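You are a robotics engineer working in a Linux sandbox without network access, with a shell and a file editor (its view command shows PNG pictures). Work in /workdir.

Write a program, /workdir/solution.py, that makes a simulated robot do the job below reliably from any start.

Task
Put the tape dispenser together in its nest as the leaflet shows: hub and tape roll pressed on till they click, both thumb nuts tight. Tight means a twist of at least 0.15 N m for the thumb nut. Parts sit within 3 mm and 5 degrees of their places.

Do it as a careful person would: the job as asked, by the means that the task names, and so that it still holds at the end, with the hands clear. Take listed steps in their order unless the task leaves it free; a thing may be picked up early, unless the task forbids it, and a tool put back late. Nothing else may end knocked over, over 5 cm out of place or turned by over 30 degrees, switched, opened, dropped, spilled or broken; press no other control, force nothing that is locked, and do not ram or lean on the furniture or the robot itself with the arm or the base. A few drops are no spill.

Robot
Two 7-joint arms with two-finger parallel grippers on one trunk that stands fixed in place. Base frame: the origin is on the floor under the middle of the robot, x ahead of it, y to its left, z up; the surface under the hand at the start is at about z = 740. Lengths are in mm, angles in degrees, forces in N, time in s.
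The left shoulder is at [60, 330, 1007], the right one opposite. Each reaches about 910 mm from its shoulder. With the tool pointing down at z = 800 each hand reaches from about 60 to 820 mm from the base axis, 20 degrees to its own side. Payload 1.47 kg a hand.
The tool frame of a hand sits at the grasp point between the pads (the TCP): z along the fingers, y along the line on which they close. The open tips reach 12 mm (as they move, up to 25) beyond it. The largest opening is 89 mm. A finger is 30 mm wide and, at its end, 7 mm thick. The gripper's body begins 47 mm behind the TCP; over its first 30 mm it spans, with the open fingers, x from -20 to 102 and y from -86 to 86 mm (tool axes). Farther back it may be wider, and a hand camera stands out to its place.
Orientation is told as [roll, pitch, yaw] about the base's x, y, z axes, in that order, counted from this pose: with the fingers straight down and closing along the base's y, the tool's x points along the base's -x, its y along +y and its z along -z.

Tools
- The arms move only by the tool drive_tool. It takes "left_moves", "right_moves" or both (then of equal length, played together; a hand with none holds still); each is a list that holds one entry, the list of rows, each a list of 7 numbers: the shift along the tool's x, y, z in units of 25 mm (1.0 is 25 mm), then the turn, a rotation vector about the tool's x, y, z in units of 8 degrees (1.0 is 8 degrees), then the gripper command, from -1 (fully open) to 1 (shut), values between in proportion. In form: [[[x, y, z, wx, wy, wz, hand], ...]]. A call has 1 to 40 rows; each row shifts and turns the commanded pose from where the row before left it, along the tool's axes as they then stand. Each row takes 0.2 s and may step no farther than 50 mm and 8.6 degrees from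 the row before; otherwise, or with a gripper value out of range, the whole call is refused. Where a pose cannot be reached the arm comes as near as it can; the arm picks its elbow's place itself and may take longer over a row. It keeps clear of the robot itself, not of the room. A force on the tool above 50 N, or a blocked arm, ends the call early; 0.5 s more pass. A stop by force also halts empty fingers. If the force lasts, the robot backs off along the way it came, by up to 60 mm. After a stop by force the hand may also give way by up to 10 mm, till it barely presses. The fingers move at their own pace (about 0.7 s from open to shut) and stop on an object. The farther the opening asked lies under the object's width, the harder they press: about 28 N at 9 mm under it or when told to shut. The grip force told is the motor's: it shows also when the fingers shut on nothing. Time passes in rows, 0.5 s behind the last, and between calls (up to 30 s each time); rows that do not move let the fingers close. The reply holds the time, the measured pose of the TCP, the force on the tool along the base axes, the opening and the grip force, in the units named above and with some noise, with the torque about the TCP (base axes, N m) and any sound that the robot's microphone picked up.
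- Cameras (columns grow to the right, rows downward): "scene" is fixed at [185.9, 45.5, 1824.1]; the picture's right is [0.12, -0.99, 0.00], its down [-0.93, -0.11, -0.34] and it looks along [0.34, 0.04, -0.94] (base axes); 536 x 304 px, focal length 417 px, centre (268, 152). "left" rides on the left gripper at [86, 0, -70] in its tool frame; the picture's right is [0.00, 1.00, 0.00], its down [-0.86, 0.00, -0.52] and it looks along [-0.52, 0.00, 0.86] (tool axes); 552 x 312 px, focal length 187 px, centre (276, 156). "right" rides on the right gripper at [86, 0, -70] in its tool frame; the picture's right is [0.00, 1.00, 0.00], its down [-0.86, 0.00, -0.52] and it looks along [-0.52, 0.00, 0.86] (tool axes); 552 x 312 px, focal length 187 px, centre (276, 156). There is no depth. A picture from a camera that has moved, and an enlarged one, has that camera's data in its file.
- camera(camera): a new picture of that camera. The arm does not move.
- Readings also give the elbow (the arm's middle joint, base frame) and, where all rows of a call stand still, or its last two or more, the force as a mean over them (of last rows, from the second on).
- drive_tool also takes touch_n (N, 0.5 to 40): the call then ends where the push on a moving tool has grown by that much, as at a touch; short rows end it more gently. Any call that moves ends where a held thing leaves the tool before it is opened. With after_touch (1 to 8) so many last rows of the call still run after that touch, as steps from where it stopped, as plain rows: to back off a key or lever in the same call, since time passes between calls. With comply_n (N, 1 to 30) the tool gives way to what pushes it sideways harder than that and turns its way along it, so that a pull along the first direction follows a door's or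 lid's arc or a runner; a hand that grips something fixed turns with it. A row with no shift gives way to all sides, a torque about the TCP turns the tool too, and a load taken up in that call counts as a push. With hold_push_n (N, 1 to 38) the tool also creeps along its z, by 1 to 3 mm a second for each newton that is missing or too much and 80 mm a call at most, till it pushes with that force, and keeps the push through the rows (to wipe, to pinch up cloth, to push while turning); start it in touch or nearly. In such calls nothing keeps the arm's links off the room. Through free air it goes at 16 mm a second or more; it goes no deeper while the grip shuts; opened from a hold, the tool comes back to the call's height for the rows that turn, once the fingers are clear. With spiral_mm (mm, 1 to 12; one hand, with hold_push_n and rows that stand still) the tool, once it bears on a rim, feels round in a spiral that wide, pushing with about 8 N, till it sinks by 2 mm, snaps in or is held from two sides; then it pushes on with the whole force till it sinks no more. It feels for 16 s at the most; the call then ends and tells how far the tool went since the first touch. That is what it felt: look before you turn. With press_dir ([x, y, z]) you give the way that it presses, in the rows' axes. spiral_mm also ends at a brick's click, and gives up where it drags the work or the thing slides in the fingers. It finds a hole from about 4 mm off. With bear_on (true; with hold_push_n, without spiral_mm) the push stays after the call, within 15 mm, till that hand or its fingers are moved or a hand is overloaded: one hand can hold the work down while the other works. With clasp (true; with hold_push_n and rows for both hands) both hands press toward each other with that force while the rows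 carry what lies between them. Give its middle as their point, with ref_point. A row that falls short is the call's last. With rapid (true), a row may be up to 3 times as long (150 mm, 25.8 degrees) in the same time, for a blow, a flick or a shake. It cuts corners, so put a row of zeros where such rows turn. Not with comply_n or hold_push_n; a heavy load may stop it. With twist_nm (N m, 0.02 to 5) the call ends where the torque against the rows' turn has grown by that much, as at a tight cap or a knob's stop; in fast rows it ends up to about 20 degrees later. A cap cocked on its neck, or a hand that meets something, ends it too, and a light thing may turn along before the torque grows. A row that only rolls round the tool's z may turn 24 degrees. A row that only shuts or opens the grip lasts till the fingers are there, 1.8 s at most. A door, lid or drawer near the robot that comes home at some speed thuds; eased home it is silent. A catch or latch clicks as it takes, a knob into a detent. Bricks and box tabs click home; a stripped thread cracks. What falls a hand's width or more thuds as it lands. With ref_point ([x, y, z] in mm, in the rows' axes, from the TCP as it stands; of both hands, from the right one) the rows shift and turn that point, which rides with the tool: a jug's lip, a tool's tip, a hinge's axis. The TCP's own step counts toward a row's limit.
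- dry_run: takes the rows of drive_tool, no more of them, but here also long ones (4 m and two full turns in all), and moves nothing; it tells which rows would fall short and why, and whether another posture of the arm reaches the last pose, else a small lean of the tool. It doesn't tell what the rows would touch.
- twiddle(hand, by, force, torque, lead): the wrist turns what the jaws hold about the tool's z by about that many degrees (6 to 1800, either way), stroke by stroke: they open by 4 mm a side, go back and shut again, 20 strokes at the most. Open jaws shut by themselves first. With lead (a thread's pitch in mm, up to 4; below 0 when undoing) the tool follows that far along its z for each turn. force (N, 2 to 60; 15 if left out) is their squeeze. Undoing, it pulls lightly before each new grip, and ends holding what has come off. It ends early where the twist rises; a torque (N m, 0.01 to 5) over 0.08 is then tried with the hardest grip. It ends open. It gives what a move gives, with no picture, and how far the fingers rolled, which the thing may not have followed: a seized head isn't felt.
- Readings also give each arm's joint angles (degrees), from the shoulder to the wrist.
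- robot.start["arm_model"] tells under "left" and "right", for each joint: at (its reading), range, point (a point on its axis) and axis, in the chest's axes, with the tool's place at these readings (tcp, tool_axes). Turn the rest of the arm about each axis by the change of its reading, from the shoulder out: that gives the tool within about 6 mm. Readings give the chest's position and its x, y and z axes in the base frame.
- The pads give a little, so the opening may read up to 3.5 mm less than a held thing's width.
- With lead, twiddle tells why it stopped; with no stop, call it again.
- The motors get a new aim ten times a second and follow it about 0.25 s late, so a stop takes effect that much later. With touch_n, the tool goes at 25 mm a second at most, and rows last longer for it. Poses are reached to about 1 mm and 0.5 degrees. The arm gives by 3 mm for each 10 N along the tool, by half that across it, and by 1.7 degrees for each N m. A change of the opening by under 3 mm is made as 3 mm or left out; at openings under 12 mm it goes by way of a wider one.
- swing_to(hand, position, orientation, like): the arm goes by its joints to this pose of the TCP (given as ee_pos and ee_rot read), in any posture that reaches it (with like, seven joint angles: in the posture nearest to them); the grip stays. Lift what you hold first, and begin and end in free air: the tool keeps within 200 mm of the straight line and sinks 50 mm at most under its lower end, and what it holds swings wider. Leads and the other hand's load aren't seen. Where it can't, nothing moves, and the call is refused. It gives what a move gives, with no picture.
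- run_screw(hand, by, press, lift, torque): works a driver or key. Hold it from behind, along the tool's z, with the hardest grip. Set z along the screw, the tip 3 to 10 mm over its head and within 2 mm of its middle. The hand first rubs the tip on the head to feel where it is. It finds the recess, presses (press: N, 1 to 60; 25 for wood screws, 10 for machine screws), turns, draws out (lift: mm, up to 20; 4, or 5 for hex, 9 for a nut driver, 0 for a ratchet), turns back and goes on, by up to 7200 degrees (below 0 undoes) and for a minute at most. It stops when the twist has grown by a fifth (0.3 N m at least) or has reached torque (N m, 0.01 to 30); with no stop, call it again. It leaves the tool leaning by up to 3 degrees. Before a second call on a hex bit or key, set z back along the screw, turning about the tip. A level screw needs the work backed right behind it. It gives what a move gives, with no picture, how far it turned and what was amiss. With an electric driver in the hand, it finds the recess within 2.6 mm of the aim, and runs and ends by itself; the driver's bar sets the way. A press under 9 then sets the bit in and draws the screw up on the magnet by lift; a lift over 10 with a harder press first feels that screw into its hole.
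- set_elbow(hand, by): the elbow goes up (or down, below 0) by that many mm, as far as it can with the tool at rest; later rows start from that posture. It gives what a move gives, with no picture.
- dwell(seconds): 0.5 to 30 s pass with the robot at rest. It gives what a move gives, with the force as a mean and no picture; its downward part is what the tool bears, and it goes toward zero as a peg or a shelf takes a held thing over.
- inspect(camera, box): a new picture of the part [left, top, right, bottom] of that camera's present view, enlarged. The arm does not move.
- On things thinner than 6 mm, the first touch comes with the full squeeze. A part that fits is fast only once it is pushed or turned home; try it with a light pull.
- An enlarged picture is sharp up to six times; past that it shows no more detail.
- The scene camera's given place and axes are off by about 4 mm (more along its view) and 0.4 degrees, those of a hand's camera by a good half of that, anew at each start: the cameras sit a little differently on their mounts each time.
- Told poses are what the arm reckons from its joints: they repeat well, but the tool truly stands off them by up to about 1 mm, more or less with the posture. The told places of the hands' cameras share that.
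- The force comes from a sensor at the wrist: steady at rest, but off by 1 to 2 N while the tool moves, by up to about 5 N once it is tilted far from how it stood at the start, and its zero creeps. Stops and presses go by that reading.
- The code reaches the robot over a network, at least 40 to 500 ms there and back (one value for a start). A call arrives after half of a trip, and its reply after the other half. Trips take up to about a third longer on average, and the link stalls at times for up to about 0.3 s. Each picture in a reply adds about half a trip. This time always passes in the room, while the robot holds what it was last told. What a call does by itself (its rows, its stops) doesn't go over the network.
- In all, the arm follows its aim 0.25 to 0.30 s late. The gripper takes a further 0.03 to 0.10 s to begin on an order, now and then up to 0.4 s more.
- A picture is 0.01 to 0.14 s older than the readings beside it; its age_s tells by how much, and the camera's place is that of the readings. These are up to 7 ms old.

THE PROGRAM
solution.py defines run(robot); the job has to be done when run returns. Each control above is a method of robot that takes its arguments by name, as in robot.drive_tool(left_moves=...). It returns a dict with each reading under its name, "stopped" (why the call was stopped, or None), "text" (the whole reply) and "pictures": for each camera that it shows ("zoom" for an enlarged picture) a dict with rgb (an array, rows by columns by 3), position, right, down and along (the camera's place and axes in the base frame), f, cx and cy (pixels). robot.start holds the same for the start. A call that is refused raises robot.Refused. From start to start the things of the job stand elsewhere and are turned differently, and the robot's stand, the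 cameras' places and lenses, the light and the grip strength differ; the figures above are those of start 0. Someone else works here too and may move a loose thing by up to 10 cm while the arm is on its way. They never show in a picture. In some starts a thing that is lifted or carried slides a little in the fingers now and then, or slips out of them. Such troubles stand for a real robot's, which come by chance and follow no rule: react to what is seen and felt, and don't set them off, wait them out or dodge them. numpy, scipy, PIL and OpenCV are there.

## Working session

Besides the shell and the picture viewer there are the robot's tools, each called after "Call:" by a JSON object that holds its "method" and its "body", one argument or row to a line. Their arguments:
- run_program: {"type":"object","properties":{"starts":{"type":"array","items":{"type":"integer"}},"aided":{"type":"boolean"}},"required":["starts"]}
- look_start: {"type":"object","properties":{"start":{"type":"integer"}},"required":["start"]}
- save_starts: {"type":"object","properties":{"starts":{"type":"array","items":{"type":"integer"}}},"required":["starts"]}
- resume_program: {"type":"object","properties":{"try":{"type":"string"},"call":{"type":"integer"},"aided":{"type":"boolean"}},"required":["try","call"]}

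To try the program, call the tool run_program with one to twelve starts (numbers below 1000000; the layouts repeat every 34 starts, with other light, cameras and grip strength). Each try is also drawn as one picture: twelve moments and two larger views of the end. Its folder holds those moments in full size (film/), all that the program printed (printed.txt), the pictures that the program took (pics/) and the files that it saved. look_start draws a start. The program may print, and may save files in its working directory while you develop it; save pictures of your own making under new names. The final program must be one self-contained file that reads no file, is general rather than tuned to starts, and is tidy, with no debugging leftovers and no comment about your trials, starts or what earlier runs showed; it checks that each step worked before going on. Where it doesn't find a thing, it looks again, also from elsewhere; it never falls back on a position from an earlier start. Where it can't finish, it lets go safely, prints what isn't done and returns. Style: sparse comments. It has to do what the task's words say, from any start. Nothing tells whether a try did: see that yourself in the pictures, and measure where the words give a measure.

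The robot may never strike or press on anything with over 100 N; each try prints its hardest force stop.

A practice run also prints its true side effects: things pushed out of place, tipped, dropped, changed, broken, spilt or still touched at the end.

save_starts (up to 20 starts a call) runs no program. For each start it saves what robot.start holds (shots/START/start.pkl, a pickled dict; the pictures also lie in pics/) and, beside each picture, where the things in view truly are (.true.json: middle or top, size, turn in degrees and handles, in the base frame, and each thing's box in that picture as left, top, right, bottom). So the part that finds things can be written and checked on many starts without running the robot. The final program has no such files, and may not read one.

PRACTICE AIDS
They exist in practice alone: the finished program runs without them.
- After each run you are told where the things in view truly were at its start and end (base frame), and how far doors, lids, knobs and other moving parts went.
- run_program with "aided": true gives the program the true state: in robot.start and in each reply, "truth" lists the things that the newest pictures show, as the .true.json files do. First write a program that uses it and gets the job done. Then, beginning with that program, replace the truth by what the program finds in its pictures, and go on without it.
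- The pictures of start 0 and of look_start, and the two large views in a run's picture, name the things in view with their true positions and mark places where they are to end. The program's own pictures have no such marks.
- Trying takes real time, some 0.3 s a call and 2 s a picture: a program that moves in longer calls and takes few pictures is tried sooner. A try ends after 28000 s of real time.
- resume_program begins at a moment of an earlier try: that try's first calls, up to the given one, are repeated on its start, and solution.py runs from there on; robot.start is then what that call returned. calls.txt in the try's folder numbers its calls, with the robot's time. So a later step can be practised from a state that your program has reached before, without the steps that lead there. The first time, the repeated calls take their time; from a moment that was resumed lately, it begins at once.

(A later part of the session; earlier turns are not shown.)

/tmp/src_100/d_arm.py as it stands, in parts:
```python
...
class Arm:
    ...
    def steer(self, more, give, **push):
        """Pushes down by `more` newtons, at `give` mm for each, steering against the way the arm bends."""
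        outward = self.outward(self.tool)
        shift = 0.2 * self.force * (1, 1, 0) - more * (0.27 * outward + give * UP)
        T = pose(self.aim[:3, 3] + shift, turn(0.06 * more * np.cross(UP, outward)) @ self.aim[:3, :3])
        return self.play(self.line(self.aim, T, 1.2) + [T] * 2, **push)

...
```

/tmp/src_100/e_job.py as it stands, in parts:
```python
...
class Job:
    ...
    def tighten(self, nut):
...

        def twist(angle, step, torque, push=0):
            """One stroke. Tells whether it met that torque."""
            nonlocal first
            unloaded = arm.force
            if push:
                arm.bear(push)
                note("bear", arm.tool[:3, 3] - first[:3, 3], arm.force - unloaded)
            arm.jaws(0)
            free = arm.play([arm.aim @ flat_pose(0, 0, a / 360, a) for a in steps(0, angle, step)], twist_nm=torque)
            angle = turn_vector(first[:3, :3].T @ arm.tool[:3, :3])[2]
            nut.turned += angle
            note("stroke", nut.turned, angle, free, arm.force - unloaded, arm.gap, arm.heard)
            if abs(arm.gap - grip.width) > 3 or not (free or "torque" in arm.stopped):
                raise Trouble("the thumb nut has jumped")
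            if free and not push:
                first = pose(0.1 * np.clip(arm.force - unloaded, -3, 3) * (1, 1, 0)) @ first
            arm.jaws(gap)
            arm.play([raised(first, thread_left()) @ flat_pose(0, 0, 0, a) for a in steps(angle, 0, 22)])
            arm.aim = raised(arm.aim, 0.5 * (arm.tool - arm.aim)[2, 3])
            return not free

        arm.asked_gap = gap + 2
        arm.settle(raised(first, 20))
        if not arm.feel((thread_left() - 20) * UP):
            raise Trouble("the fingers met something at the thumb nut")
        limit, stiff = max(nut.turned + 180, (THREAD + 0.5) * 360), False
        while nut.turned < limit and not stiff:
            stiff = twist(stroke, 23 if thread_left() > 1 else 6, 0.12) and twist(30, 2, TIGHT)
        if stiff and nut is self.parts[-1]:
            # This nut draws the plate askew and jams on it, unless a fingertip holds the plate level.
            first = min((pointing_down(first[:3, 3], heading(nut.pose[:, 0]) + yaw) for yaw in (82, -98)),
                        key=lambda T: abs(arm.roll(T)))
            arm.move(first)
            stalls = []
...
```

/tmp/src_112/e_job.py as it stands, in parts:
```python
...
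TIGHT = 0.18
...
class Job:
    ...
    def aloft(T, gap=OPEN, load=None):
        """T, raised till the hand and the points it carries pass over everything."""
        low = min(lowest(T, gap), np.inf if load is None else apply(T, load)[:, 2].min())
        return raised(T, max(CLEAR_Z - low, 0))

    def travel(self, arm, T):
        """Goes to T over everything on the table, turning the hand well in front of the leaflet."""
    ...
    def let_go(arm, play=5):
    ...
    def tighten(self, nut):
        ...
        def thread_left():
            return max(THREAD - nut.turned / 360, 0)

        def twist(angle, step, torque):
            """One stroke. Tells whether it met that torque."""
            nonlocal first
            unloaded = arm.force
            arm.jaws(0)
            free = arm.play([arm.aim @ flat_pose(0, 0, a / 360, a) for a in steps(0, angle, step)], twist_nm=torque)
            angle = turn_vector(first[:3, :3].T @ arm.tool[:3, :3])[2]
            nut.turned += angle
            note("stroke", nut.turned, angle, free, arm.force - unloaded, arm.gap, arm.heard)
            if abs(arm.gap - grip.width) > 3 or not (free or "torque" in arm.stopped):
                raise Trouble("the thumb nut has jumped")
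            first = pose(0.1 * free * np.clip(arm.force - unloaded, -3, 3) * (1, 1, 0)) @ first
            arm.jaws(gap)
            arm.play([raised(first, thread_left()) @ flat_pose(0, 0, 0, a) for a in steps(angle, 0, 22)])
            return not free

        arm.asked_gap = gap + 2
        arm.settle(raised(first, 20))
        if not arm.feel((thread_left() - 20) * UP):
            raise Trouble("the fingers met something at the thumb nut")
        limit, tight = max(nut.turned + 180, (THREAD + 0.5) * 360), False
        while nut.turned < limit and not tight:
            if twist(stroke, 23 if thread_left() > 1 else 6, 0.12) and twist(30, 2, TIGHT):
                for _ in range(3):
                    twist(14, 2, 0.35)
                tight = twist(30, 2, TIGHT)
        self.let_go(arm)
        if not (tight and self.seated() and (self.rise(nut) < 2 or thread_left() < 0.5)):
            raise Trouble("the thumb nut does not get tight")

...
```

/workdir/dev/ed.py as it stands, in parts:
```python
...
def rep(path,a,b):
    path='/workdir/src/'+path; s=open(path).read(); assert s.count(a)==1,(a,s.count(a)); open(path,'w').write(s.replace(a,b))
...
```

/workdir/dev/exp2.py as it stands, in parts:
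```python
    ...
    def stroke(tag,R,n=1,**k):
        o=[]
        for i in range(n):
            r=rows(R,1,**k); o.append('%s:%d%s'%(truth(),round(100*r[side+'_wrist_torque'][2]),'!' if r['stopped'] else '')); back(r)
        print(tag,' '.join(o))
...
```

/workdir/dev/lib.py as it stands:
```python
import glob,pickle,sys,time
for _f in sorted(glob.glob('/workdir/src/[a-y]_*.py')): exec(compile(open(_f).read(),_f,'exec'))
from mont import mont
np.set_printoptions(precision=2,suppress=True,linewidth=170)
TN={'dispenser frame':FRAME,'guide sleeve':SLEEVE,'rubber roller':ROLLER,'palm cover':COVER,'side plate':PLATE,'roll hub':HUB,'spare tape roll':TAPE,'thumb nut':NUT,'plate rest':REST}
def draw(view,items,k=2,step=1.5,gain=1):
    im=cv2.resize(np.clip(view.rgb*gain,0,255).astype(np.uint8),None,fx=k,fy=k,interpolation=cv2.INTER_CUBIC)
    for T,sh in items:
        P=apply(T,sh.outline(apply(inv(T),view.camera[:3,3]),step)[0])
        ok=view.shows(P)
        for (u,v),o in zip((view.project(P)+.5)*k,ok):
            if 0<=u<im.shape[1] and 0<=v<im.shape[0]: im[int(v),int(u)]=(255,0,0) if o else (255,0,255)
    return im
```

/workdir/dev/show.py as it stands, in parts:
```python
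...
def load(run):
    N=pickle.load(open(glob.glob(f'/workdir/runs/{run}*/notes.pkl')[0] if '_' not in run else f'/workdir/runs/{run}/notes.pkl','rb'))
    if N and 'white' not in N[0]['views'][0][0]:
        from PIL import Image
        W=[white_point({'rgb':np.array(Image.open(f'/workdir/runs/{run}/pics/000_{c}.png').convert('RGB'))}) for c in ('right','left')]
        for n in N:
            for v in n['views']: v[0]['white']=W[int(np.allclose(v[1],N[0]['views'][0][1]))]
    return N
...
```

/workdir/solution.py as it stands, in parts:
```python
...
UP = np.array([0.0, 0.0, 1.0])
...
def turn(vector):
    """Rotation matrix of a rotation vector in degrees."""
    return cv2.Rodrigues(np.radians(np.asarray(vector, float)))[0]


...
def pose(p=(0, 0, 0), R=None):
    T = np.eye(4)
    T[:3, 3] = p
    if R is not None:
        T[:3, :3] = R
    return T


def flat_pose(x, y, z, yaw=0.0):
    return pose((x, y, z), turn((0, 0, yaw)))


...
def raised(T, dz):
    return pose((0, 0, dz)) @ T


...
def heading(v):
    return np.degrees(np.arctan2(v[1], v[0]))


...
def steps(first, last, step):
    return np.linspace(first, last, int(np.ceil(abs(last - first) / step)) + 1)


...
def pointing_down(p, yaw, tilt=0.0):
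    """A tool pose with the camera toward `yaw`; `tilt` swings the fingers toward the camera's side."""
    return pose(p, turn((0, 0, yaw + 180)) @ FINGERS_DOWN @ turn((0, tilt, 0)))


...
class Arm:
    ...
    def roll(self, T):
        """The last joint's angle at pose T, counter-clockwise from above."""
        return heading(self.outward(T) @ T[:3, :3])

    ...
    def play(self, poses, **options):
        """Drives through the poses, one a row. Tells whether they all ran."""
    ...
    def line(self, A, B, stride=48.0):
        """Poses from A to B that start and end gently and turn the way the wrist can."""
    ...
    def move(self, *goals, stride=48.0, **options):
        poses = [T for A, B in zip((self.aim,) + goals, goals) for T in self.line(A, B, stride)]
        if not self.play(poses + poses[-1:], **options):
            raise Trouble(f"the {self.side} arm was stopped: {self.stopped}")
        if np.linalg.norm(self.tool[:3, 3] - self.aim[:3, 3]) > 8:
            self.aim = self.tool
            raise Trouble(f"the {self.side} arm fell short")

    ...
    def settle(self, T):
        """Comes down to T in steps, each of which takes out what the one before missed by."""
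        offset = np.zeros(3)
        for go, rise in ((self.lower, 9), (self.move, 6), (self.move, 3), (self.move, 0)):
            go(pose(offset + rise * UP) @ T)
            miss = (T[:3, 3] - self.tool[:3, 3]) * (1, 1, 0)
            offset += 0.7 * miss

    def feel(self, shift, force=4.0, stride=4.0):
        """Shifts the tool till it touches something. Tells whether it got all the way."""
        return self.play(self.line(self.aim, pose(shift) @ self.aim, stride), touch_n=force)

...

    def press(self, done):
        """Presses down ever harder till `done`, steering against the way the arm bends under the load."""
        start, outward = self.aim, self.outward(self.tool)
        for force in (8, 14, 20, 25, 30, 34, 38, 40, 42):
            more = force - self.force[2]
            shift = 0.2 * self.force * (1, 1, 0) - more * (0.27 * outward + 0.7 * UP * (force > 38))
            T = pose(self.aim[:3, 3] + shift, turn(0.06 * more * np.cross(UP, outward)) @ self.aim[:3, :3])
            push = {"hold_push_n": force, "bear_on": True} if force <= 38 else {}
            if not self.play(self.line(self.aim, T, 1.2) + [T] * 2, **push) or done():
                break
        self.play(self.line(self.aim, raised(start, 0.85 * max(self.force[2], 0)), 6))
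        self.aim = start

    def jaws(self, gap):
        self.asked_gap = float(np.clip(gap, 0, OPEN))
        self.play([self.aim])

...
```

```bash
cd /workdir; for r in 056_start180 060_start180 103_start180 104_start180 105_start180 107_start180 102_start180; do echo "== $r"; tail -n 6 runs/$r/solution.py | cut -c1-200; echo '--'; cut -c1-420 runs/$r/printed.txt | tail -n 16; done
```

```text
== 056_start180
            r=rows(R,1,**k); o.append('%s:%d%s'%(truth(),round(100*r[side+'_wrist_torque'][2]),'!' if r['stopped'] else '')); back(r)
        print(tag,' '.join(o))
    def plain(step,total=120): return [(0,0,0,step)]*int(total/step)
    r=go([0],1); print(truth(),'grip',r[side+'_grip_force'],st['last'],p)
    stroke('pre',plain(12),2); stroke('6',plain(6),6); stroke('24',plain(24),6)
    go([0],OP); print(truth())
--
[(0,88),(1,16)]0 grip 27.7 109.0 [631.5  57.7 841.8]
pre [(0,89),(2,16)]121:2 [(0,88),(4,17)]241:1
6 [(0,89),(4,17)]313:25 [(0,88),(4,17)]321:11 [(0,88),(4,18)]329:17 332:24 [(0,88),(4,17)]335:25 [(0,89),(4,17)]338:26
24 [(0,88),(4,17)]339:30 340:27 341:25 [(0,89),(4,17)]343:21 345:15 [(0,88),(4,17)]346:21
346
== 060_start180
    r=go([0],1); print(truth(),'grip',r[side+'_grip_force'],st['last'],p)
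    o=[]
    for i in range(24):
        r=go([-1.5,-1.5],1); o.append('%s:%d'%(truth(),round(100*r[side+'_wrist_torque'][2])))
    print(*o)
    go([0],OP); print(truth())
--
[(0,88),(4,17)]0 grip 28.0 79.0 [631.4  58.1 841.6]
[(0,89),(4,17)]-3:-21 -4:-18 -4:-18 [(0,88),(4,17)]-5:-15 -6:-16 -6:-10 -6:-15 -7:-17 -8:-23 -9:-27 -10:-24 [(0,89),(4,17)]-11:-22 [(0,89),(4,18)]-12:-22 -13:-16 -13:-21 -14:-18 -15:-16 -15:-15 -16:-12 -16:-9 [(0,89),(5,18)]-16:-17 -17:-26 -18:-22 -20:-33
[(0,88),(5,18)]-20
== 103_start180
    F = job.frame.pose @ flat_pose(-57, 39, 57, RIB_HEADING); G = R.aim
    for k, (roll, pitch, push) in enumerate(((3.6, 1.0, 2), (4.5, 0.0, 3), (3.0, 2.2, 3))):
        T = F @ pose((0, 0, 0), turn((roll, pitch, 0))) @ inv(F) @ G
        R.play(R.line(R.aim, T, 1) + [T] * 2); hold(R, push, f0)
        if k: turn_by(3, -8); turn_by(3, -8)
        turn_by(3, 10 if k == 0 else 8); turn_by(3, 8)
--
2119(2,16):-1
2119(2,16)
hold [0.1 0.2 2.3] [582.2  87.8 840.7] 2119(5,16)
2129(4,16):-1 2139(4,16):-2 2149(4,16):0
2157(4,16):1 2165(4,16):3 2173(4,16):2
hold [0.1 0.9 2.8] [581.7  87.4 840.7] 2173(4,16)
2165(4,16):-3 2157(4,16):1 2150(4,16):1
2142(4,16):2 2133(4,16):2 2125(4,16):0
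2133(4,16):0 2141(4,16):-3 2149(4,16):-2
2157(4,16):0 2165(4,16):0 2173(4,16):2
hold [-0.2 -0.1  2.4] [583.2  87.8 841.9] 2173(3,17)
2165(3,17):0 2157(3,16):0 2149(3,16):1
2141(3,16):-1 2133(3,16):2 2125(3,16):1
2133(3,16):-3 2141(3,16):-2 2149(3,16):1
2157(3,16):1 2165(3,16):-1 2173(3,16):0
== 104_start180
        T = F @ pose((0, 0, 0), turn((roll, pitch, 0))) @ inv(F) @ G
        print(roll, pitch, end=' ')
        R.play(R.line(R.aim, T, 1) + [T] * 2); hold(R, push, f0)
        print(plate_truth(L), end=' ')
        if k: turn_by(1, -12)
        turn_by(*((2, 6) if k else (3, 12)))
--
2149(3,18):0 2155(3,18):-2
1.5 4.5 hold [-0.1  0.   1.6] [584.7  88.  843.8] 2155(4,18)
d0/8 s4/38 2143(4,18):2
2149(4,18):0 2155(4,18):-3
0 4 hold [-0.1 -0.2 -1.2] [585.   88.4 843.4] 2156(4,18)
d0/9 s4/38 2144(4,18):0
2150(4,18):1 2156(4,18):2
4 4 hold [ 0.1 -0.6 -1.5] [583.7  87.2 843.7] 2154(5,18)
d0/9 s5/38 2142(5,18):-3
2148(5,18):0 2154(4,18):2
-2 3 hold [ 0.2 -0.3 -1.6] [585.4  90.7 843.2] 2154(3,18)
d2/11 s3/38 2143(3,18):-3
2148(3,18):4 2154(2,18):4
2 7 hold [-0.3  0.  -0.9] [586.4  87.  846.8] 2154(6,21)
d1/10 s6/41 2142(6,20):-1
2148(5,20):1 2154(5,20):3
== 105_start180
    poke(R, (*(np.array(RIB_MIDDLE) + PLATE_AT), 69), -25, 4)
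    R.move(job.aloft(first)); R.asked_gap = 29; R.settle(raised(first, 16)); R.feel(-16 * UP); print(truth())
    turn_by(1, 45); turn_by(1, 45); turn_by(7, 8)
    for k in range(2):
        st['first'] = first @ flat_pose(0, 0, 0, 56); R.move(st['first']); turn_by(4, -14)
        st['first'] = first; R.move(first); turn_by(7, 8)
--
2026(1,16)
poke [-1.3 -0.6  4. ] 1.3 d0/8 s1/36 -> d0/8 s2/36
2026(2,16)
2070(1,16):-2
2115(1,16):-2
2123(1,16):0 2131(2,16):1 2139(2,16):0 2147(2,16):1 2155(2,16):0 2163(2,16):2 2171(2,15):5
2157(1,15):-20 2143(2,16):3 2129(2,16):2 2115(1,16):-2
2123(1,16):-2 2131(1,16):-1 2139(2,16):2 2147(2,16):0 2155(2,16):2 2163(2,16):0 2171(2,15):5
2157(1,15):-19 2143(2,16):2 2129(2,16):2 2115(1,16):3
2123(1,16):-1 2130(1,16):-1 2139(2,16):0 2147(2,16):2 2154(2,16):2 2163(2,16):-1 2170(2,15):4
== 107_start180
    for p, forces in (((-81, 15, 61), (12, 28)), ((-69, 4, 69.5), (10, 28))):
        c = press_at(p)
        if c:
            for f in forces:
                hold(L, f, c[0]); probe((12, 12)); probe((8, 8, 8)); probe((8, 8, 8)); probe((-4, -20)); probe((-24,)); probe((-24,))
            leave(c)
--
2117(1,16):0
at (-69, 4, 69.5) room 6 False [0.5 0.2 0.9]
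hold [-1.3  0.2 10.6] [595.1  98.5 846.6] 2116(2,15)
2128(2,15):-2 2131(2,15):24
2130(2,15):12 2131(2,15):35 2131(2,15):28
2131(2,15):17 2131(2,15):39 2131(2,15):25
2129(2,15):-19 2128(2,15):-25
2128(2,15):-23
2128(2,15):-23
hold [-1.2  0.9 26.4] [594.7  98.5 846.6] 2129(2,15)
2130(2,15):18 2130(2,15):23
2130(2,15):13 2130(2,15):32 2130(2,15):25
2130(2,15):13 2131(2,15):32 2130(2,15):25
2130(2,15):-21 2129(2,15):-27
2129(2,15):-24
2129(2,15):-25
== 102_start180
    R.asked_gap = 27
    first = pointing_down(R.tool[:3, 3] + 3 * UP, 113); R.move(first)
    st.update(s=2016, arm=R, first=first); truth()
    turn_by(1, 100)
    for _ in range(6): bear_by(8, 16)
    turn_by(4, 6); turn_by(3, -3)
--
2116(2,15):-1
2116(2,15)>2134(2,15) 0.12 6N | 2133(2,15)>2149(2,15) 0.17 6N | 2148(2,15)>2164(2,15) 0.12 7N | 2164(2,15)>2180(2,15) 0.12 7N | 2179(2,15)>2194(2,15) 0.1 7N | 2193(2,15)>2208(2,15) 0.14 6N | 2209(4,15):14 2212(3,16):14 2214(4,15):11 2215(4,15):11
2212(4,15):-4 2209(4,16):-3 2207(4,15):-3
```

```bash
cd /workdir; python - <<'E'
import json,glob
out=[]
for s in range(34):
    fs=glob.glob(f'shots/{s}/**/*scene*.true.json',recursive=True)
    if not fs: continue
    t=json.load(open(fs[0]))
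    t=t if isinstance(t,list) else t.get('things',t)
    for x in t:
        if 'nest' in x['name']: out.append((s,[int(v) for v in x['centre'][:2]],x.get('yaw')))
print(out)
E
cat dev/tilt2.py
```

```text
[]
from lib import *
import json,re
from PIL import Image
def views(run,base):
    log=open(f'/workdir/runs/{base}/log.txt').read()
    mounts={m[1]:np.array([float(x) for x in m[2].split()]) for m in re.finditer(r'# calibrated (\w+) \[(.*?)\]',log)}
    out=[]
    for f,side in zip(sorted(glob.glob(f'/workdir/runs/{run}*/pics/*zoom.png'))[-3:],('right','left','left')):
        p=json.load(open(f[:-3]+'json')); p['rgb']=np.array(Image.open(f).convert('RGB'))
        out.append(View(p,np.ones(3),mounts[side],[]))
    return out
def edge_z(v,P,z0,z1,sign):
    zs=np.arange(z0,z1,0.02); Q=np.c_[np.tile(P[:2],(len(zs),1)),zs]
    uv=v.project(Q).astype(np.float32)
    im=cv2.GaussianBlur(v.rgb.astype(np.float32),(7,1),2)
    c=cv2.remap(im,uv[None,:,0],uv[None,:,1],cv2.INTER_CUBIC)[0]
    b=(c[:,2]-c[:,0])/(c.sum(1)+30)
    from scipy.ndimage import gaussian_filter1d as g
    d=sign*g(b,5,order=1); return zs[np.argmax(d)]
F=flat_pose(590.2,15.2,752,-90)
O=PLATE_OUTLINE+PLATE_AT; n=np.array([-0.904,0.427]); a=np.array([0.427,0.904])

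def col_edge(v,P,z0,z1):
    zs=np.arange(z0,z1,0.02); Q=np.c_[np.tile(P[:2],(len(zs),1)),zs]
    uv=v.project(Q).astype(np.float32)
    im=cv2.GaussianBlur(v.rgb.astype(np.float32),(5,1),1.5)
    c=cv2.remap(im,uv[None,:,0],uv[None,:,1],cv2.INTER_CUBIC)[0]
    from scipy.ndimage import gaussian_filter1d as g
    return zs[np.argmax(g(c[:,0],5,order=1))]
for run in sys.argv[2:]:
    V=views(run,sys.argv[1]); out=[]
    for i,j,ts in ((0,1,(.1,.2,.3,.4,.5,.6,.7,.8)),(4,5,(.8,.85,.9,.95))):
        z=[];d=[]
        for t in ts:
            q=O[i]*(1-t)+O[j]*t; P=apply(F,(*q,0)); z.append(col_edge(V[0],P,809.5,816)); d.append((q-STUD_A)@n)
        out.append((np.array(d),np.array(z)))
    (d0,z0),(d1,z1)=out
    print(run,z0,z1,'roll %.2f'%np.degrees(np.arctan((z0.mean()-np.median(z1))/(d0.mean()-d1.mean()))))
```

```bash
cd /workdir; for r in 063_start175 071_start180 072_start180 074_start180 091_start180 090_start180; do echo "== $r"; awk '/^def _run/{f=1} f' runs/$r/solution.py | tail -n 5 | cut -c1-180; echo '--'; cut -c1-330 runs/$r/printed.txt | tail -n 8; done; for r in runs/062*; do echo $r; cut -c1-600 $r/printed.txt | tail -n 3; done
```

```text
== 063_start175
--
[(0,88),(4,15)]0 grip 27.5 179.0 [556.   95.  841.6]
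A 2:18 2:18 2:17 2:16 2:16 2:16 2:19 2:19
1
== 071_start180
        arm.jaws(27); arm.play([first @ flat_pose(0, 0, 0, a) for a in steps(n * step, 0, 22)]); print(*o)
    first = first @ flat_pose(0, 0, 0, 20); arm.move(first)
    fine(16, -1, 8); fine(16, -1, 8)
    first = first @ flat_pose(0, 0, 0, -20); arm.move(first)
    fine(12, 2, 8); fine(12, 2, 8); fine(12, 2, 8)
--
-1:-9 -2:-6 -3:-10 -4:-11 -5:-12 -6:-9 -7:-9 -8:-7 -9:-12 -10:-9 -11:-9 -12:-11 -13:-8 -14:-7 -15:-10 -16:-8
-19:-7 -20:-13 -21:-10 -22:-10 -23:-13 -24:-12 -25:-15 -26:-11 -27:-12 -28:-9 -29:-13 -29:-10 -31:-12 -32:-11 -33:-10 -34:-14
-31:11 -29:11 -27:12 -25:12 -23:13 -21:14 -19:18 -17:17 -15:16 -13:17 -11:17 -9:16
-9:16 -8:16 -7:19 -6:16 -5:17 -4:18 -3:20 -1:22 0:21 1:30 1:37 1:44
1:29 1:26 1:30 1:30 1:28 1:25 1:29 1:28 1:25 1:33 1:37 1:42
== 072_start180
            n, pl = seen(arm); print(n['yaw'], n['centre'][2], pl, end=' | ')
        job.let_go(arm); print()
    A, B = job.parts[-2:]
    spin(job.arms[1], B, 4, -120, 0, -60)
    st['nut'] = A; job.persist(job.install, A)
--
-168.0 819.0 04 | -48.0 819.0 04 | 72.0 819.0 03 | -168.0 819.0 03 | 
2019:01(1,0) 2082:01(-2,-1) 2145:01(1,-1) 2172:02!(-14,0) 2172:02!(-7,-1) 2173:02(23,-1) 2173:02(22,0) 2172:02!(-9,0) 
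== 074_start180
            tq = robot.dwell(seconds=0.5)[arm.side + '_wrist_torque'][2]
            o.append('%s:%d' % (truth(), round(100 * tq)))
        arm.jaws(27); arm.play([first @ flat_pose(0, 0, 0, a) for a in steps(n * step, 0, 22)]); print(*o)
    at(job.arms[1], A, -25)
    turn_by(6, 6); turn_by(6, 6); turn_by(10, -3); turn_by(8, 6)
--
1(4,15):33 1(4,16):32 1(4,16):27 1(4,16):19 1(4,16):18 1(2,16):36
1(4,15):34 1(4,15):32 1(4,16):27 1(4,15):20 1(4,16):20 1(4,16):36
-1(4,15):-21 -2(4,15):-20 -3(4,15):-20 -6(3,15):-2 -10(4,15):-3 -12(4,15):-3 -16(4,15):-1 -19(4,15):-2 -21(4,15):-2 -24(4,15):-3
-22(4,15):7 -18(4,15):8 -12(4,15):6 -7(4,15):7 -1(4,16):8 3(3,15):5 9(4,16):11 15(2,15):9
== 091_start180
            arm.jaws(27); arm.play([raised(T, max(6 - st['s'] / 360, 0)) @ flat_pose(0, 0, 0, b) for b in steps(a, 0, 22)])
            arm.aim = raised(arm.aim, 0.5 * (arm.tool - arm.aim)[2, 3])
    loose(job.plate, 364, -199, 56); loose(A, 598, -257); loose(B, 748, -318)
    put(B); run_down(R, B, 65)
    turn_by(1, 120); turn_by(6, 10); turn_by(6, 10)
--
2110(0,-54):0
2120(0,-54):0 2130(0,-54):1 2140(0,-54):6 2150(0,-54):11 2160(0,-54):15 2161(0,-54):35
2161(0,-54):25 2161(0,-54):11 2161(0,-54):28 2161(0,-54):22 2161(0,-54):12 2161(0,-54):36
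== 090_start180
    st.update(s=1990, arm=R, first=first); truth()
    side_cam(L, (631, 58, 812), 250, 260)
    def snap(): L.look(np.array([(631, 58, 814.)]))
    snap(); turn_by(1, 130); turn_by(1, 130); snap(); turn_by(1, -70); snap(); turn_by(1, -70); snap()
    for _ in range(5): turn_by(3, 9); snap()
--
2250(4,17):0
2180(4,16):3
2110(4,16):3
2119(3,16):-1 2128(3,16):0 2137(3,16):-1
2146(3,16):0 2155(4,16):0 2164(4,16):-2
2173(4,16):0 2182(4,16):-2 2192(4,16):-1
2201(3,16):-2 2210(3,16):1 2219(4,16):1
2228(4,17):1 2237(4,17):2 2246(4,17):2
runs/062_start174

A 2057:1 2117:1 2178:2 2181:1! 2182:1! 2182:1 2182:1 2182:1 2181:1! 
B 2141:3! 2161:3! 2189:3 2202:3 2213:3 2212:3! 
runs/062_start175

B 2162:4 2257:4! 2272:4! 2306:4 2309:4 2311:4 2310:4! 
A 2049:5 2058:5! 2087:5! 2115:5 2138:5 2159:4 2158:4! 
runs/062_start176

A 2019:2 2084:2 2127:1! 2157:2 2167:2! 2172:2! 2173:2 2173:2 2173:2 2171:2! 
B 2145:3! 2169:3! 2210:4 2219:4 2230:4 2230:4! 
runs/062_start177

B 2154:4! 2184:4 2259:4! 2267:4! 2304:4 2318:4 2325:4 2325:4! 
A 1959:5! 1989:5 1992:5! 2021:5 2022:5! 2050:5 2051:5! 2058:5! 2091:5 2117:5 2126:5 2125:5! 
runs/062_start178
B 2519:4! 2519:4! 2528:4 2532:4 2535:4 2534:4! 
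B 2519:4! 2521:4! 2530:4 2534:4 2538:4 2537:4! 
B 2878:4! 2879:4! 2890:4 2894:4 2897:4 2896:4! the thumb nut does not get tight
runs/062_start179

A 2047:1 2113:1 2167:2! 2171:2! 2172:2 2172:2 2172:2 2171:2! 
B 2142:3! 2172:3! 2195:4 2214:4 2224:4 2223:4! 
```

```bash
cd /workdir; for r in 108_start180 109_start180 110_start180 111_start180 079_start180 080_start180 069_start180 070_start180 097_start180; do echo "== $r"; tail -n 3 runs/$r/solution.py | cut -c1-170; echo '--'; cut -c1-330 runs/$r/printed.txt | tail -n 9; done
```

```text
== 108_start180
    probe((20,)); probe((8, 4, 4, 4)); probe((6, 6, 6)); probe((-4, -4))
    leave(c)
    probe((4, 4, 4)); probe((-3, -3, -3, -3))
--
2143(3,15):15 2146(3,15):17
2131(3,15):-6
2117(2,15):-2
2136(3,15):14
2144(3,15):17 2148(3,15):17 2152(3,15):17 2155(3,15):18
2161(3,15):26 2161(3,15):19 2161(3,15):12
2161(3,15):-11 2160(3,15):-22
2164(3,15):6 2168(3,15):8 2172(3,15):7
2170(3,15):-3 2167(4,16):-3 2163(4,16):-4 2161(3,15):-3
== 109_start180
        c = press_at((-69, 4, 69.5))
        hold(L, 20, c[0]); probe((3, 3, 3)); leave(c)
    probe((4, 4, 4)); probe((-3, -3, -3, -3, -3, -3))
--
2127(3,16):4
2147(3,15):6 2168(3,15):7
poke [-4.2 -3.  10.7] 1.5 d1/9 s2/36 -> d0/8 s3/35
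2171(3,15):8 2173(3,15):8
poke [-8.1 -5.7 24.5] 1.6 d2/10 s1/36 -> d0/8 s3/35
2174(4,15):8 2175(4,15):8
2176(4,15):8 2177(4,15):8 2179(4,15):8
2176(4,15):-2 2173(4,15):-2 2170(3,15):-2 2167(3,15):-5 2164(3,15):-3 2161(3,15):-3
== 110_start180
    st.update(s=2161, arm=R, first=R.tool.copy()); truth()
    L.withdraw(8 * UP); L.move(pose((0, 60, 6)) @ L.aim); print(truth())
    probe((4, 4, 4)); probe((4, 4, 4)); probe((10, 10)); probe((-2, -2, -2, -2, -2, -2, -2, -2)); probe((-3, -3, -3, -3, -3, -3))
--
2160(3,15)
2164(3,15):5 2168(3,15):7 2172(3,15):7
2173(4,15):7 2175(4,15):9 2178(4,15):8
2180(4,15):6 2184(4,15):7
2183(4,15):-3 2181(4,15):-4 2180(4,15):-1 2178(4,15):-2 2176(4,15):-2 2175(4,15):-1 2173(4,15):-2 2172(4,15):-1
2168(3,15):-4 2165(3,15):-3 2163(3,15):-2 2159(3,15):-3 2156(3,15):-2 2153(3,15):-3
== 111_start180
        hold(L, f, c[0]); probe((3, 3, 3))
    leave(c)
    probe((4, 4, 4)); probe((-2, -2, -2, -2, -2, -2))
--
at (-69, 4, 69.5) room 6 False [ 0.2 -0.   0.7]
hold [-0.8  0.3  9.9] [595.   98.  846.7] 2165(3,15)
2167(3,15):29/25 2170(3,15):31/25 2172(3,15):35/30
hold [-0.3 -0.5 23.5] [595.   98.1 846.3] 2172(3,15)
2172(3,15):16/15 2173(3,15):28/23 2173(3,15):33/29
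hold [-0.8  0.3 34.7] [594.9  98.4 846.1] 2173(3,15)
2173(3,15):13/12 2173(3,15):28/22 2173(3,15):33/27
2174(4,15):11/7 2176(4,15):9/8 2178(4,16):18/10
2176(4,15):-12/-2 2175(4,15):-8/-4 2173(4,15):-5/-2 2171(3,15):-5/-3 2169(3,15):-4/-1 2167(3,15):-7/-3
== 079_start180
    st.update(s=2016, arm=R, first=first); truth()
    turn_by(1, 110)
    push_by(12, 6, 12); turn_by(6, 6)
--
2126(2,15):-4
[2126(2,15) 9N dz -0.7] 2137(2,15) 0.05 10N | 2149(3,15) 0.08 10N | 2161(3,15) 0.09 10N | 2172(3,15) 0.14 10N | 2184(3,15) 0.08 10N | 2195(4,15) 0.13 9N | dz -1.3
2197(4,15):7 2199(4,15):10 2202(4,15):2 2206(4,15):8 2212(4,15):9 2218(4,15):11
== 080_start180
    print(np.round(np.array(robot.dwell(seconds=0.5)['left_contact_force']) - f0, 1))
    L.move(raised(T, 10), back)
    turn_by(6, 6); turn_by(8, -3)
--
[-2.2  0.8  5.7] [-0.6  0.  -0.3] 2116(1,15)
[-3.1  1.2  7.7] [-0.5  0.  -0.4] 2116(1,15)
2124(1,15):1 2131(1,15):-2 2139(1,15):0 2148(1,15):0 2155(2,15):0
2163(2,15):2 2171(2,15):2 2179(2,15):2 2187(2,15):0 2195(2,15):1
2203(2,15):4 2211(2,15):3 2219(2,15):2 2227(2,15):4 2235(2,15):3
2243(2,15):2 2251(2,15):2 2259(2,15):2 2267(2,15):4 2275(2,15):3
[-2.5  0.6  7.6]
2275(5,15):15 2275(5,15):19 2276(5,15):20 2278(5,15):18 2279(5,15):19 2280(5,15):19
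2277(5,15):-7 2275(5,15):-5 2275(5,15):-5 2273(5,15):-3 2273(5,15):-3 2272(5,15):-4 2271(5,15):-4 2270(5,15):-5
== 069_start180
    job.persist(job.install, job.parts[-1])
    job.persist(job.install, job.cover)
    job.park()
--
2148:03!(-3,0) 2167:03!(-1,-1) 2191:02(6,7) 2213:02(8,6) 2237:02(11,6) 2259:02(8,6) 2283:02(9,8) 2306:02(11,8) 2309:02!(-3,0) 2310:02!(-4,0) 2309:02!(-1,0) 2312:05(23,-1) 2313:05(18,0) 2311:05!(-7,0) 
== 070_start180
    job.persist(job.install, job.parts[-1])
    job.persist(job.install, job.cover)
    job.park()
--
2040:01(5,5) 2063:01(10,5) 2087:01(8,5) 2110:01(9,5) 2134:02(8,5) 2157:02(9,5) 2180:02(7,4) 2204:02(6,5) 2228:02(5,5) 2251:02(13,5) 2275:02(11,4) 2297:02(10,5) 2320:02(14,6) 2333:02!(-6,0) 2356:02(12,6) 2377:02(12,5) 2381:02!(-3,0) 2381:02!(-5,0) 2381:02!(-6,0) 2382:05(18,-1) 2382:05(22,-1) 2381:05!(-9,-1) 
== 097_start180
    print(L.feel(-10 * UP, 3, 1.5), np.round(L.tool[:3, 3] - T[:3, 3], 1))
    hold(L, 7, f0)
    for _ in range(10): turn_by(2, 12)
--
1986(0,16):-1 1998(0,16):0
2010(0,16):-1 2022(0,16):-1
2034(0,16):-2 2046(0,16):-1
2058(0,16):-2 2070(0,16):0
2081(0,16):-1 2094(0,16):1
2106(0,16):2 2117(1,16):3
2129(1,16):2 2141(1,16):7
2153(2,16):3 2165(2,16):4
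2176(2,16):8 2188(2,16):7
```

```bash
cd /workdir; grep -n -E '^# (stroke|bear|seated|TROUBLE|cover|plan disp)' runs/100_start179/log.txt | tail -n 48 | cut -c1-150; cat src/z_dev.py; cat build.sh final.sh
```

```text
import warnings; warnings.simplefilter("ignore")
import pickle as _pk, traceback as _tb, time as _time
_LOG, _NOTES, _TRUTH = [], [], {}
def _fmt(x):
    if isinstance(x, np.ndarray) and x.shape == (4, 4):
        return '<%.1f %.1f %.1f|%.1f %.1f %.1f>' % (*x[:3, 3], *Rotation.from_matrix(x[:3, :3]).as_euler('xyz', degrees=True))
    if isinstance(x, (np.ndarray, list, tuple)): return '[' + ' '.join(_fmt(y) for y in x) + ']'
    if isinstance(x, (float, np.floating)): return '%.2f' % x
    return str(x)
_init = View.__init__
def _init2(self, picture, white, *a, **k):
    _init(self, picture, white, *a, **k); self.picture = {**picture, 'white': white}
View.__init__ = _init2
def note(*a, views=None, items=(), **k):
    _LOG.append('# ' + ' '.join(_fmt(x) for x in a) + (' @%d' % len(_NOTES) if views else ''))
    if views:
        _NOTES.append(dict(tag=a[0], views=[(v.picture, v.mount.copy(), [(T, s.source) for T, s in v.covers]) for v in views],
                           items=[(T, kind.name) for T, kind in items], **k))
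class _Spy:
    def __init__(s, r): s.r, s.start, s.Refused, s.n = r, r.start, r.Refused, 0
    def __getattr__(s, name):
        def call(**k):
            s.n += 1
            if s.n > 2500: raise RuntimeError("too many calls")
            a = ' '.join('%s=%s' % (q, len(v[0]) if q.endswith('moves') else _fmt(v)) for q, v in k.items())
            try: r = getattr(s.r, name)(**k)
            except s.Refused as e:
                _LOG.append('%d %s %s REFUSED %s' % (s.n, name, a, e)); raise
            h = k.get('hand') or k.get('camera') or ('left' if 'left_moves' in k else 'right')
            keys = set(r)
            extra = [l for l in r['text'].splitlines() if not l.startswith(('left joints allow', 'right joints allow', 'left_', 'right_', 't:', 'chest', 'truth', 'stops so far'))]
            extra = ['TOUCH' if 'changed by as much as was asked' in l else l for l in extra]
            _LOG.append('%d %s %s -> t=%s %s | %s' % (s.n, name, a, r.get('t'), ' '.join(str(r.get(h + '_' + q)).replace(' ', '') for q in ('ee_pos', 'ee_rot', 'contact_force', 'wrist_torque', 'finger_gap', 'joint angles')) if name not in ('inspect', 'camera') else '', ' / '.join(extra) if name not in ('inspect', 'camera') else ''))
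            for t in r.get('truth') or []:
                key = (t['name'], tuple(t['centre']), t['tilt'], t['yaw'])
                if key not in _TRUTH:
                    _TRUTH[key] = 1; _LOG.append('  truth %s %s tilt %s yaw %s' % key)
            return r
        return call
_run = run
def run(robot):
    t0 = _time.process_time()
    try: _run(_Spy(robot))
    except Exception:
        _LOG.append(_tb.format_exc()); print(_LOG[-1][-500:])
    _LOG.append('# cpu %.0f' % (_time.process_time() - t0))
    open('log.txt', 'w').write('\n'.join(_LOG) + '\n'); _pk.dump(_NOTES, open('notes.pkl', 'wb'))
#!/bin/sh
cd /workdir && cat src/[a-z]_*.py > solution.py && python -c "import solution"
#!/bin/sh
cd /workdir && cat src/[a-y]_*.py | grep -vE '^\s+note\(' > ${1:-solution.py} && python -m py_compile ${1:-solution.py} && awk 'length>120{print "long",NR}' ${1:-solution.py} && wc -l ${1:-solution.py}grep: runs/100_start179/log.txt: No such file or directory
```

```bash
cd /workdir; ls runs/100_start179 runs/069_start180; cat runs/100_start179/printed.txt; grep -v '^  truth' runs/069_start180/log.txt | grep -E 'twist_nm|^# (stroke|bear)' | tail -n 44 | cut -c1-190; sed -n 267,484p src/e_job.py | grep -n 'def '
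```

```text
runs/069_start180:
calls.txt
film
film.png
log.txt
notes.pkl
pics
printed.txt
solution.py

runs/100_start179:
calls.txt
film
film.png
pics
printed.txt
solution.py
The dispenser is assembled.
# stroke 1583.71 143.96 True [0.10 -0.10 0.50] 22.40 
55 drive_tool right_moves=8 twist_nm=0.12 -> t=786.6 [631.4,57.9,841.9] [0.1,0.0,142.3] [-0.3,-0.8,-0.7] [-0.01,-0.03,0.02] 22.4 [40.5,54.3,-12.1,56.9,10.4,69.8,67.4] | 
# stroke 1727.57 143.86 True [0.10 -0.90 -0.10] 22.40 
59 drive_tool right_moves=8 twist_nm=0.12 -> t=793.5 [631.1,57.6,842.0] [0.0,-0.1,142.2] [-0.1,0.1,-0.5] [0.0,-0.05,0.03] 22.9 [41.0,54.1,-12.9,57.4,11.3,69.5,67.1] | 
# stroke 1871.54 143.96 True [0.10 0.20 0.10] 22.90 
63 drive_tool right_moves=25 twist_nm=0.12 -> t=803.5 [631.4,57.3,841.1] [-0.1,-0.1,142.4] [0.0,-0.4,-0.4] [-0.01,-0.04,0.01] 22.9 [40.0,53.9,-11.0,57.7,9.6,69.1,67.5] | 
# stroke 2015.30 143.76 True [0.30 -0.70 -0.20] 22.90 
67 drive_tool right_moves=25 twist_nm=0.12 -> t=813.7 [630.7,58.2,841.4] [-0.2,-0.1,154.7] [-0.8,1.2,-0.4] [-0.02,-0.06,-0.03] 22.9 [39.2,53.7,-9.4,57.8,8.4,69.0,55.8] | stopped in row 25 (r
# stroke 2146.77 131.46 False [-0.60 1.20 0.30] 22.90 
72 drive_tool right_moves=16 twist_nm=0.18 -> t=822.7 [631.6,56.6,841.2] [-0.1,-0.3,-92.5] [-1.2,-0.6,-0.6] [0.06,-0.11,-0.01] 22.9 [28.7,54.2,10.4,56.9,-9.1,69.8,-49.5] | stopped in row 12 
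# stroke 2165.43 18.66 False [-0.50 -0.60 0.20] 22.90 
# bear [-0.50 -0.21 -3.62] [0.60 0.50 6.70]
81 drive_tool right_moves=13 twist_nm=0.30 -> t=840.9 [631.0,58.1,837.8] [-0.1,-0.3,148.3] [-0.5,0.2,7.2] [0.22,-0.15,0.06] 22.9 [38.8,54.2,-8.9,57.4,8.1,69.0,62.4] | 
# stroke 2189.13 23.70 True [-0.20 0.00 7.80] 22.90 
# bear [-0.60 -0.91 -3.72] [1.40 0.50 6.90]
89 drive_tool right_moves=13 twist_nm=0.30 -> t=855.2 [630.4,57.9,838.0] [-0.2,0.1,148.3] [2.9,3.5,6.5] [0.1,0.02,0.08] 22.9 [39.0,53.6,-8.8,58.5,7.5,68.2,62.6] | 
# stroke 2212.83 23.70 True [3.30 3.10 7.00] 22.90 
# bear [-0.60 -0.41 -3.72] [0.90 1.00 6.80]
97 drive_tool right_moves=13 twist_nm=0.30 -> t=869.7 [630.9,57.9,837.9] [-0.3,-0.4,148.0] [2.2,1.6,5.7] [0.24,-0.15,0.11] 22.4 [38.4,53.8,-8.3,58.1,7.7,68.5,62.7] | 
# stroke 2236.83 24.00 True [2.40 1.30 6.10] 22.40 
# bear [-0.70 -0.71 -4.02] [2.50 0.80 7.30]
105 drive_tool right_moves=13 twist_nm=0.30 -> t=883.0 [630.4,58.1,837.9] [0.0,-0.2,148.6] [2.6,3.5,6.5] [0.11,-0.01,0.08] 22.4 [38.5,53.9,-8.1,57.7,7.2,68.8,62.5] | 
# stroke 2260.23 23.40 True [3.40 3.10 6.90] 22.40 
# bear [-0.90 0.19 -3.92] [0.80 0.80 7.50]
113 drive_tool right_moves=13 twist_nm=0.30 -> t=897.6 [630.6,58.4,837.9] [0.1,-0.2,148.3] [0.6,0.9,8.1] [0.21,-0.18,0.09] 22.9 [38.4,54.1,-7.9,57.4,6.9,69.0,62.9] | 
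# stroke 2283.93 23.70 True [1.00 0.90 8.30] 22.90 
# bear [-1.00 -0.71 -4.02] [0.60 0.70 7.70]
121 drive_tool right_moves=13 twist_nm=0.30 -> t=912.9 [631.1,58.0,837.7] [-0.1,-0.3,148.2] [0.6,1.0,8.0] [0.19,-0.19,0.11] 22.9 [38.1,54.0,-7.5,57.7,6.9,68.7,63.0] | 
# stroke 2307.73 23.80 True [1.00 0.80 8.30] 22.90 
# bear [-0.80 -1.31 -4.02] [1.60 0.70 7.60]
129 drive_tool right_moves=13 twist_nm=0.30 -> t=925.1 [630.2,57.6,837.5] [-0.4,-0.2,165.3] [0.1,1.7,0.0] [-0.08,-0.04,-0.03] 22.4 [36.5,53.3,-4.4,58.7,4.3,68.0,46.9] | stopped in row 6 (rig
# stroke 2314.43 6.70 False [0.40 1.20 0.40] 22.40 
# bear [-0.30 -0.81 -4.22] [2.20 0.90 7.70]
137 drive_tool right_moves=13 twist_nm=0.30 -> t=937.1 [630.4,57.5,837.8] [-0.3,-0.2,164.4] [-0.9,0.5,0.1] [0.0,-0.12,-0.04] 22.4 [36.6,53.5,-4.5,58.3,4.3,68.2,47.8] | stopped in row 6 (righ
# stroke 2322.03 7.60 False [-0.40 0.00 0.70] 22.40 
# bear [-0.80 -0.11 -4.12] [1.20 1.00 6.60]
145 drive_tool right_moves=13 twist_nm=0.30 -> t=949.0 [629.8,58.0,837.6] [0.0,-0.2,165.9] [-0.6,0.1,0.3] [-0.01,-0.09,-0.01] 22.4 [36.5,53.7,-4.2,58.0,3.8,68.6,46.6] | stopped in row 5 (rig
# stroke 2328.13 6.10 False [0.20 -0.20 0.50] 22.40 
150 drive_tool right_moves=21 twist_nm=0.50 -> t=958.4 [631.6,57.2,841.0] [0.1,0.0,132.6] [-0.6,0.2,-0.6] [-0.07,-0.06,0.23] 22.4 [39.3,54.0,-9.8,57.2,8.5,69.4,78.0] | 
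# stroke 2367.53 39.40 True [-0.10 0.00 0.00] 22.40 
155 drive_tool right_moves=21 twist_nm=0.50 -> t=967.8 [631.8,57.2,841.7] [0.2,-0.1,132.5] [-2.4,-1.6,-0.1] [-0.12,-0.03,0.18] 22.4 [39.0,54.3,-9.4,56.6,8.2,69.9,78.1] | 
# stroke 2407.03 39.50 True [-1.70 -1.50 0.30] 22.40 
160 drive_tool right_moves=16 twist_nm=0.18 -> t=972.5 [630.7,58.4,841.8] [0.0,0.0,171.5] [-1.2,2.1,-0.4] [-0.05,-0.04,-0.07] 22.9 [35.7,53.6,-2.7,57.4,2.3,69.1,41.8] | stopped in row 3 (rig
# stroke 2407.53 0.50 False [-0.60 1.50 0.00] 22.90 
5:    def sight(self, thing, plan):
30:    def in_hand(self, arm):
43:    def sight_seat(self, thing, arm):
60:    def obstacles(self, without, near):
67:    def rate(arm, T, gap, points, least=0.5, lift=0):
76:    def plan(self, thing, start, goals):
82:        def ways(arm, hold, place, gap, points):
99:    def relay(self, thing, goal):
113:        def lays(k, place):
130:    def pick(self, thing, plan):
152:    def carry(self, arm, goal):
158:    def let_go(arm, play=5):
167:    def set_down(self, arm, goal):
175:    def insert(self, thing, plan):
179:        def tool_at(height):
182:        def height():
205:    def rise(self, thing):
```

```bash
cd /workdir/dev; cat ed.py; cat > /tmp/e.py <<'EOF'
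from ed import *
rep(D,'''    def press(self, done):
        """Presses down ever harder till `done`, steering against the way the arm bends under the load."""
        start, outward = self.aim, self.outward(self.tool)
        for force in (8, 14, 20, 25, 30, 34, 38, 40, 42):
            more = force - self.force[2]
            shift = 0.2 * self.force * (1, 1, 0) - more * (0.27 * outward + 0.7 * UP * (force > 38))
            T = pose(self.aim[:3, 3] + shift, turn(0.06 * more * np.cross(UP, outward)) @ self.aim[:3, :3])
            push = {"hold_push_n": force, "bear_on": True} if force <= 38 else {}
            if not self.play(self.line(self.aim, T, 1.2) + [T] * 2, **push) or done():
''','''    def steer(self, more, give, **push):
        """Pushes down by `more` newtons, at `give` mm for each, steering against the way the arm bends."""
        outward = self.outward(self.tool)
        shift = 0.2 * self.force * (1, 1, 0) - more * (0.27 * outward + give * UP)
        T = pose(self.aim[:3, 3] + shift, turn(0.06 * more * np.cross(UP, outward)) @ self.aim[:3, :3])
        return self.play(self.line(self.aim, T, 1.2) + [T] * 2, **push)

    def bear(self, force):
        """Brings the fingertips down on what lies close under them, with a light force."""
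        force += self.force[2]
        if not self.feel(-8 * UP, 3, 1.5):
            for _ in range(2):
                self.steer(force - self.force[2], 0.55)

    def press(self, done):
        """Presses down ever harder till `done`."""
        start = self.aim
        for force in (8, 14, 20, 25, 30, 34, 38, 40, 42):
            push = {"hold_push_n": force, "bear_on": True} if force <= 38 else {}
            if not self.steer(force - self.force[2], 0 if push else 0.7, **push) or done():
''')
rep(E,'''        def twist(angle, step, torque):
            """One stroke. Tells whether it met that torque."""
            nonlocal first
            unloaded = arm.force
''','''        def twist(angle, step, torque, push=0):
            """One stroke. Tells whether it met that torque."""
            nonlocal first
            unloaded = arm.force
            if push:
                arm.bear(push)
                note("bear", arm.tool[:3, 3] - first[:3, 3], arm.force - unloaded)
''')
rep(E,'''            first = pose(0.1 * free * np.clip(arm.force - unloaded, -3, 3) * (1, 1, 0)) @ first
            arm.jaws(gap)
            arm.play([raised(first, thread_left()) @ flat_pose(0, 0, 0, a) for a in steps(angle, 0, 22)])
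            return not free
''','''            if free and not push:
                first = pose(0.1 * np.clip(arm.force - unloaded, -3, 3) * (1, 1, 0)) @ first
            arm.jaws(gap)
            arm.play([raised(first, thread_left()) @ flat_pose(0, 0, 0, a) for a in steps(angle, 0, 22)])
            arm.aim = raised(arm.aim, 0.5 * (arm.tool - arm.aim)[2, 3])
            return not free

        def unjam():
            """The last nut draws the plate askew and jams on it, unless a fingertip holds the plate level."""
            nonlocal first
            usual, stalls = first, []
            first = min((pointing_down(usual[:3, 3], heading(nut.pose[:, 0]) + yaw) for yaw in (82, -98)),
                        key=lambda T: abs(arm.roll(T)))
            arm.move(first)
            while len(stalls) < 20 and stalls[-3:] != [True] * 3:
                stalls.append(twist(24, 2, 0.3, 9))
            first = usual
            arm.move(first)
''')
rep(E,'''                for _ in range(3):
                    twist(14, 2, 0.35)
                tight = twist(30, 2, TIGHT)
''','''                if nut is self.parts[-1]:
                    unjam()
                for _ in range(3):
                    twist(14, 2, 0.35)
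                tight = twist(30, 2, TIGHT)
        note("first", arm.side, first, keep=(nut, arm, first))
''')
EOF
PYTHONPATH=. python /tmp/e.py
cat > /workdir/dev/tail_probe.py <<'EOF'

_KEPT, _note = {}, note
def note(*a, keep=None, **k):
    if keep: _KEPT[id(keep[0])] = keep
    _note(*a, **k)
_park = Job.park
def _park2(self):
    for nut, arm, first in list(_KEPT.values())[::-1]:
        try:
            self.let_go(arm)
            first = first @ flat_pose(0, 0, 0, 12)
            self.travel(arm, self.aloft(first)); arm.asked_gap = 29; arm.settle(raised(first, 16)); arm.feel(-16 * UP)
            arm.jaws(0); o = []
            for step in (3, 3, -3, -2.5, -2.5):
                arm.play([arm.aim @ flat_pose(0, 0, 0, step)])
                o.append(round(100 * arm.robot.dwell(seconds=0.5)[arm.side + '_wrist_torque'][2]))
            note('PROBE', 'B' if nut is self.parts[-1] else 'A', o)
            self.let_go(arm)
        except Trouble as t: note('PROBE', t)
    _park(self)
Job.park = _park2
EOF
cd /workdir; ./build.sh; cat dev/tail_probe.py >> solution.py; python -c "import solution"; cat dev/s.sh; sed -n '/def let_go/,/def set_down/p' src/e_job.py
```

```text
def sub(path, a, b, new):
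    path='/workdir/src/'+path; s=open(path).read(); assert s.count(a)==1,(a,s.count(a)); i=s.index(a); j=s.index(b,i+1) if b else len(s); open(path,'w').write(s[:i]+new+s[j:])
def rep(path,a,b):
    path='/workdir/src/'+path; s=open(path).read(); assert s.count(a)==1,(a,s.count(a)); open(path,'w').write(s.replace(a,b))
A,B,C,D,E,Z='a_geo.py','b_parts.py','c_vision.py','d_arm.py','e_job.py','z_dev.py'
#!/bin/sh
python /workdir/dev/sum.py "$@" | sed -E 's/(<thud>)? ![a-z]* arm was stopped: DROPPED!/!/g; s/\?{6,}/?+/g' | cut -c1-900
    def let_go(arm, play=5):
        if arm.asked_gap == 0 and arm.gap > 1:
            arm.jaws(arm.gap + play)
        arm.load = None
        if lowest(arm.tool, arm.gap) < CLEAR_Z - 2:
            arm.withdraw(UP * (CLEAR_Z - lowest(arm.tool, arm.gap)))
        if arm.asked_gap < OPEN or arm.gap < OPEN - 5:
            arm.jaws(OPEN)

    def set_down(self, arm, goal):
```

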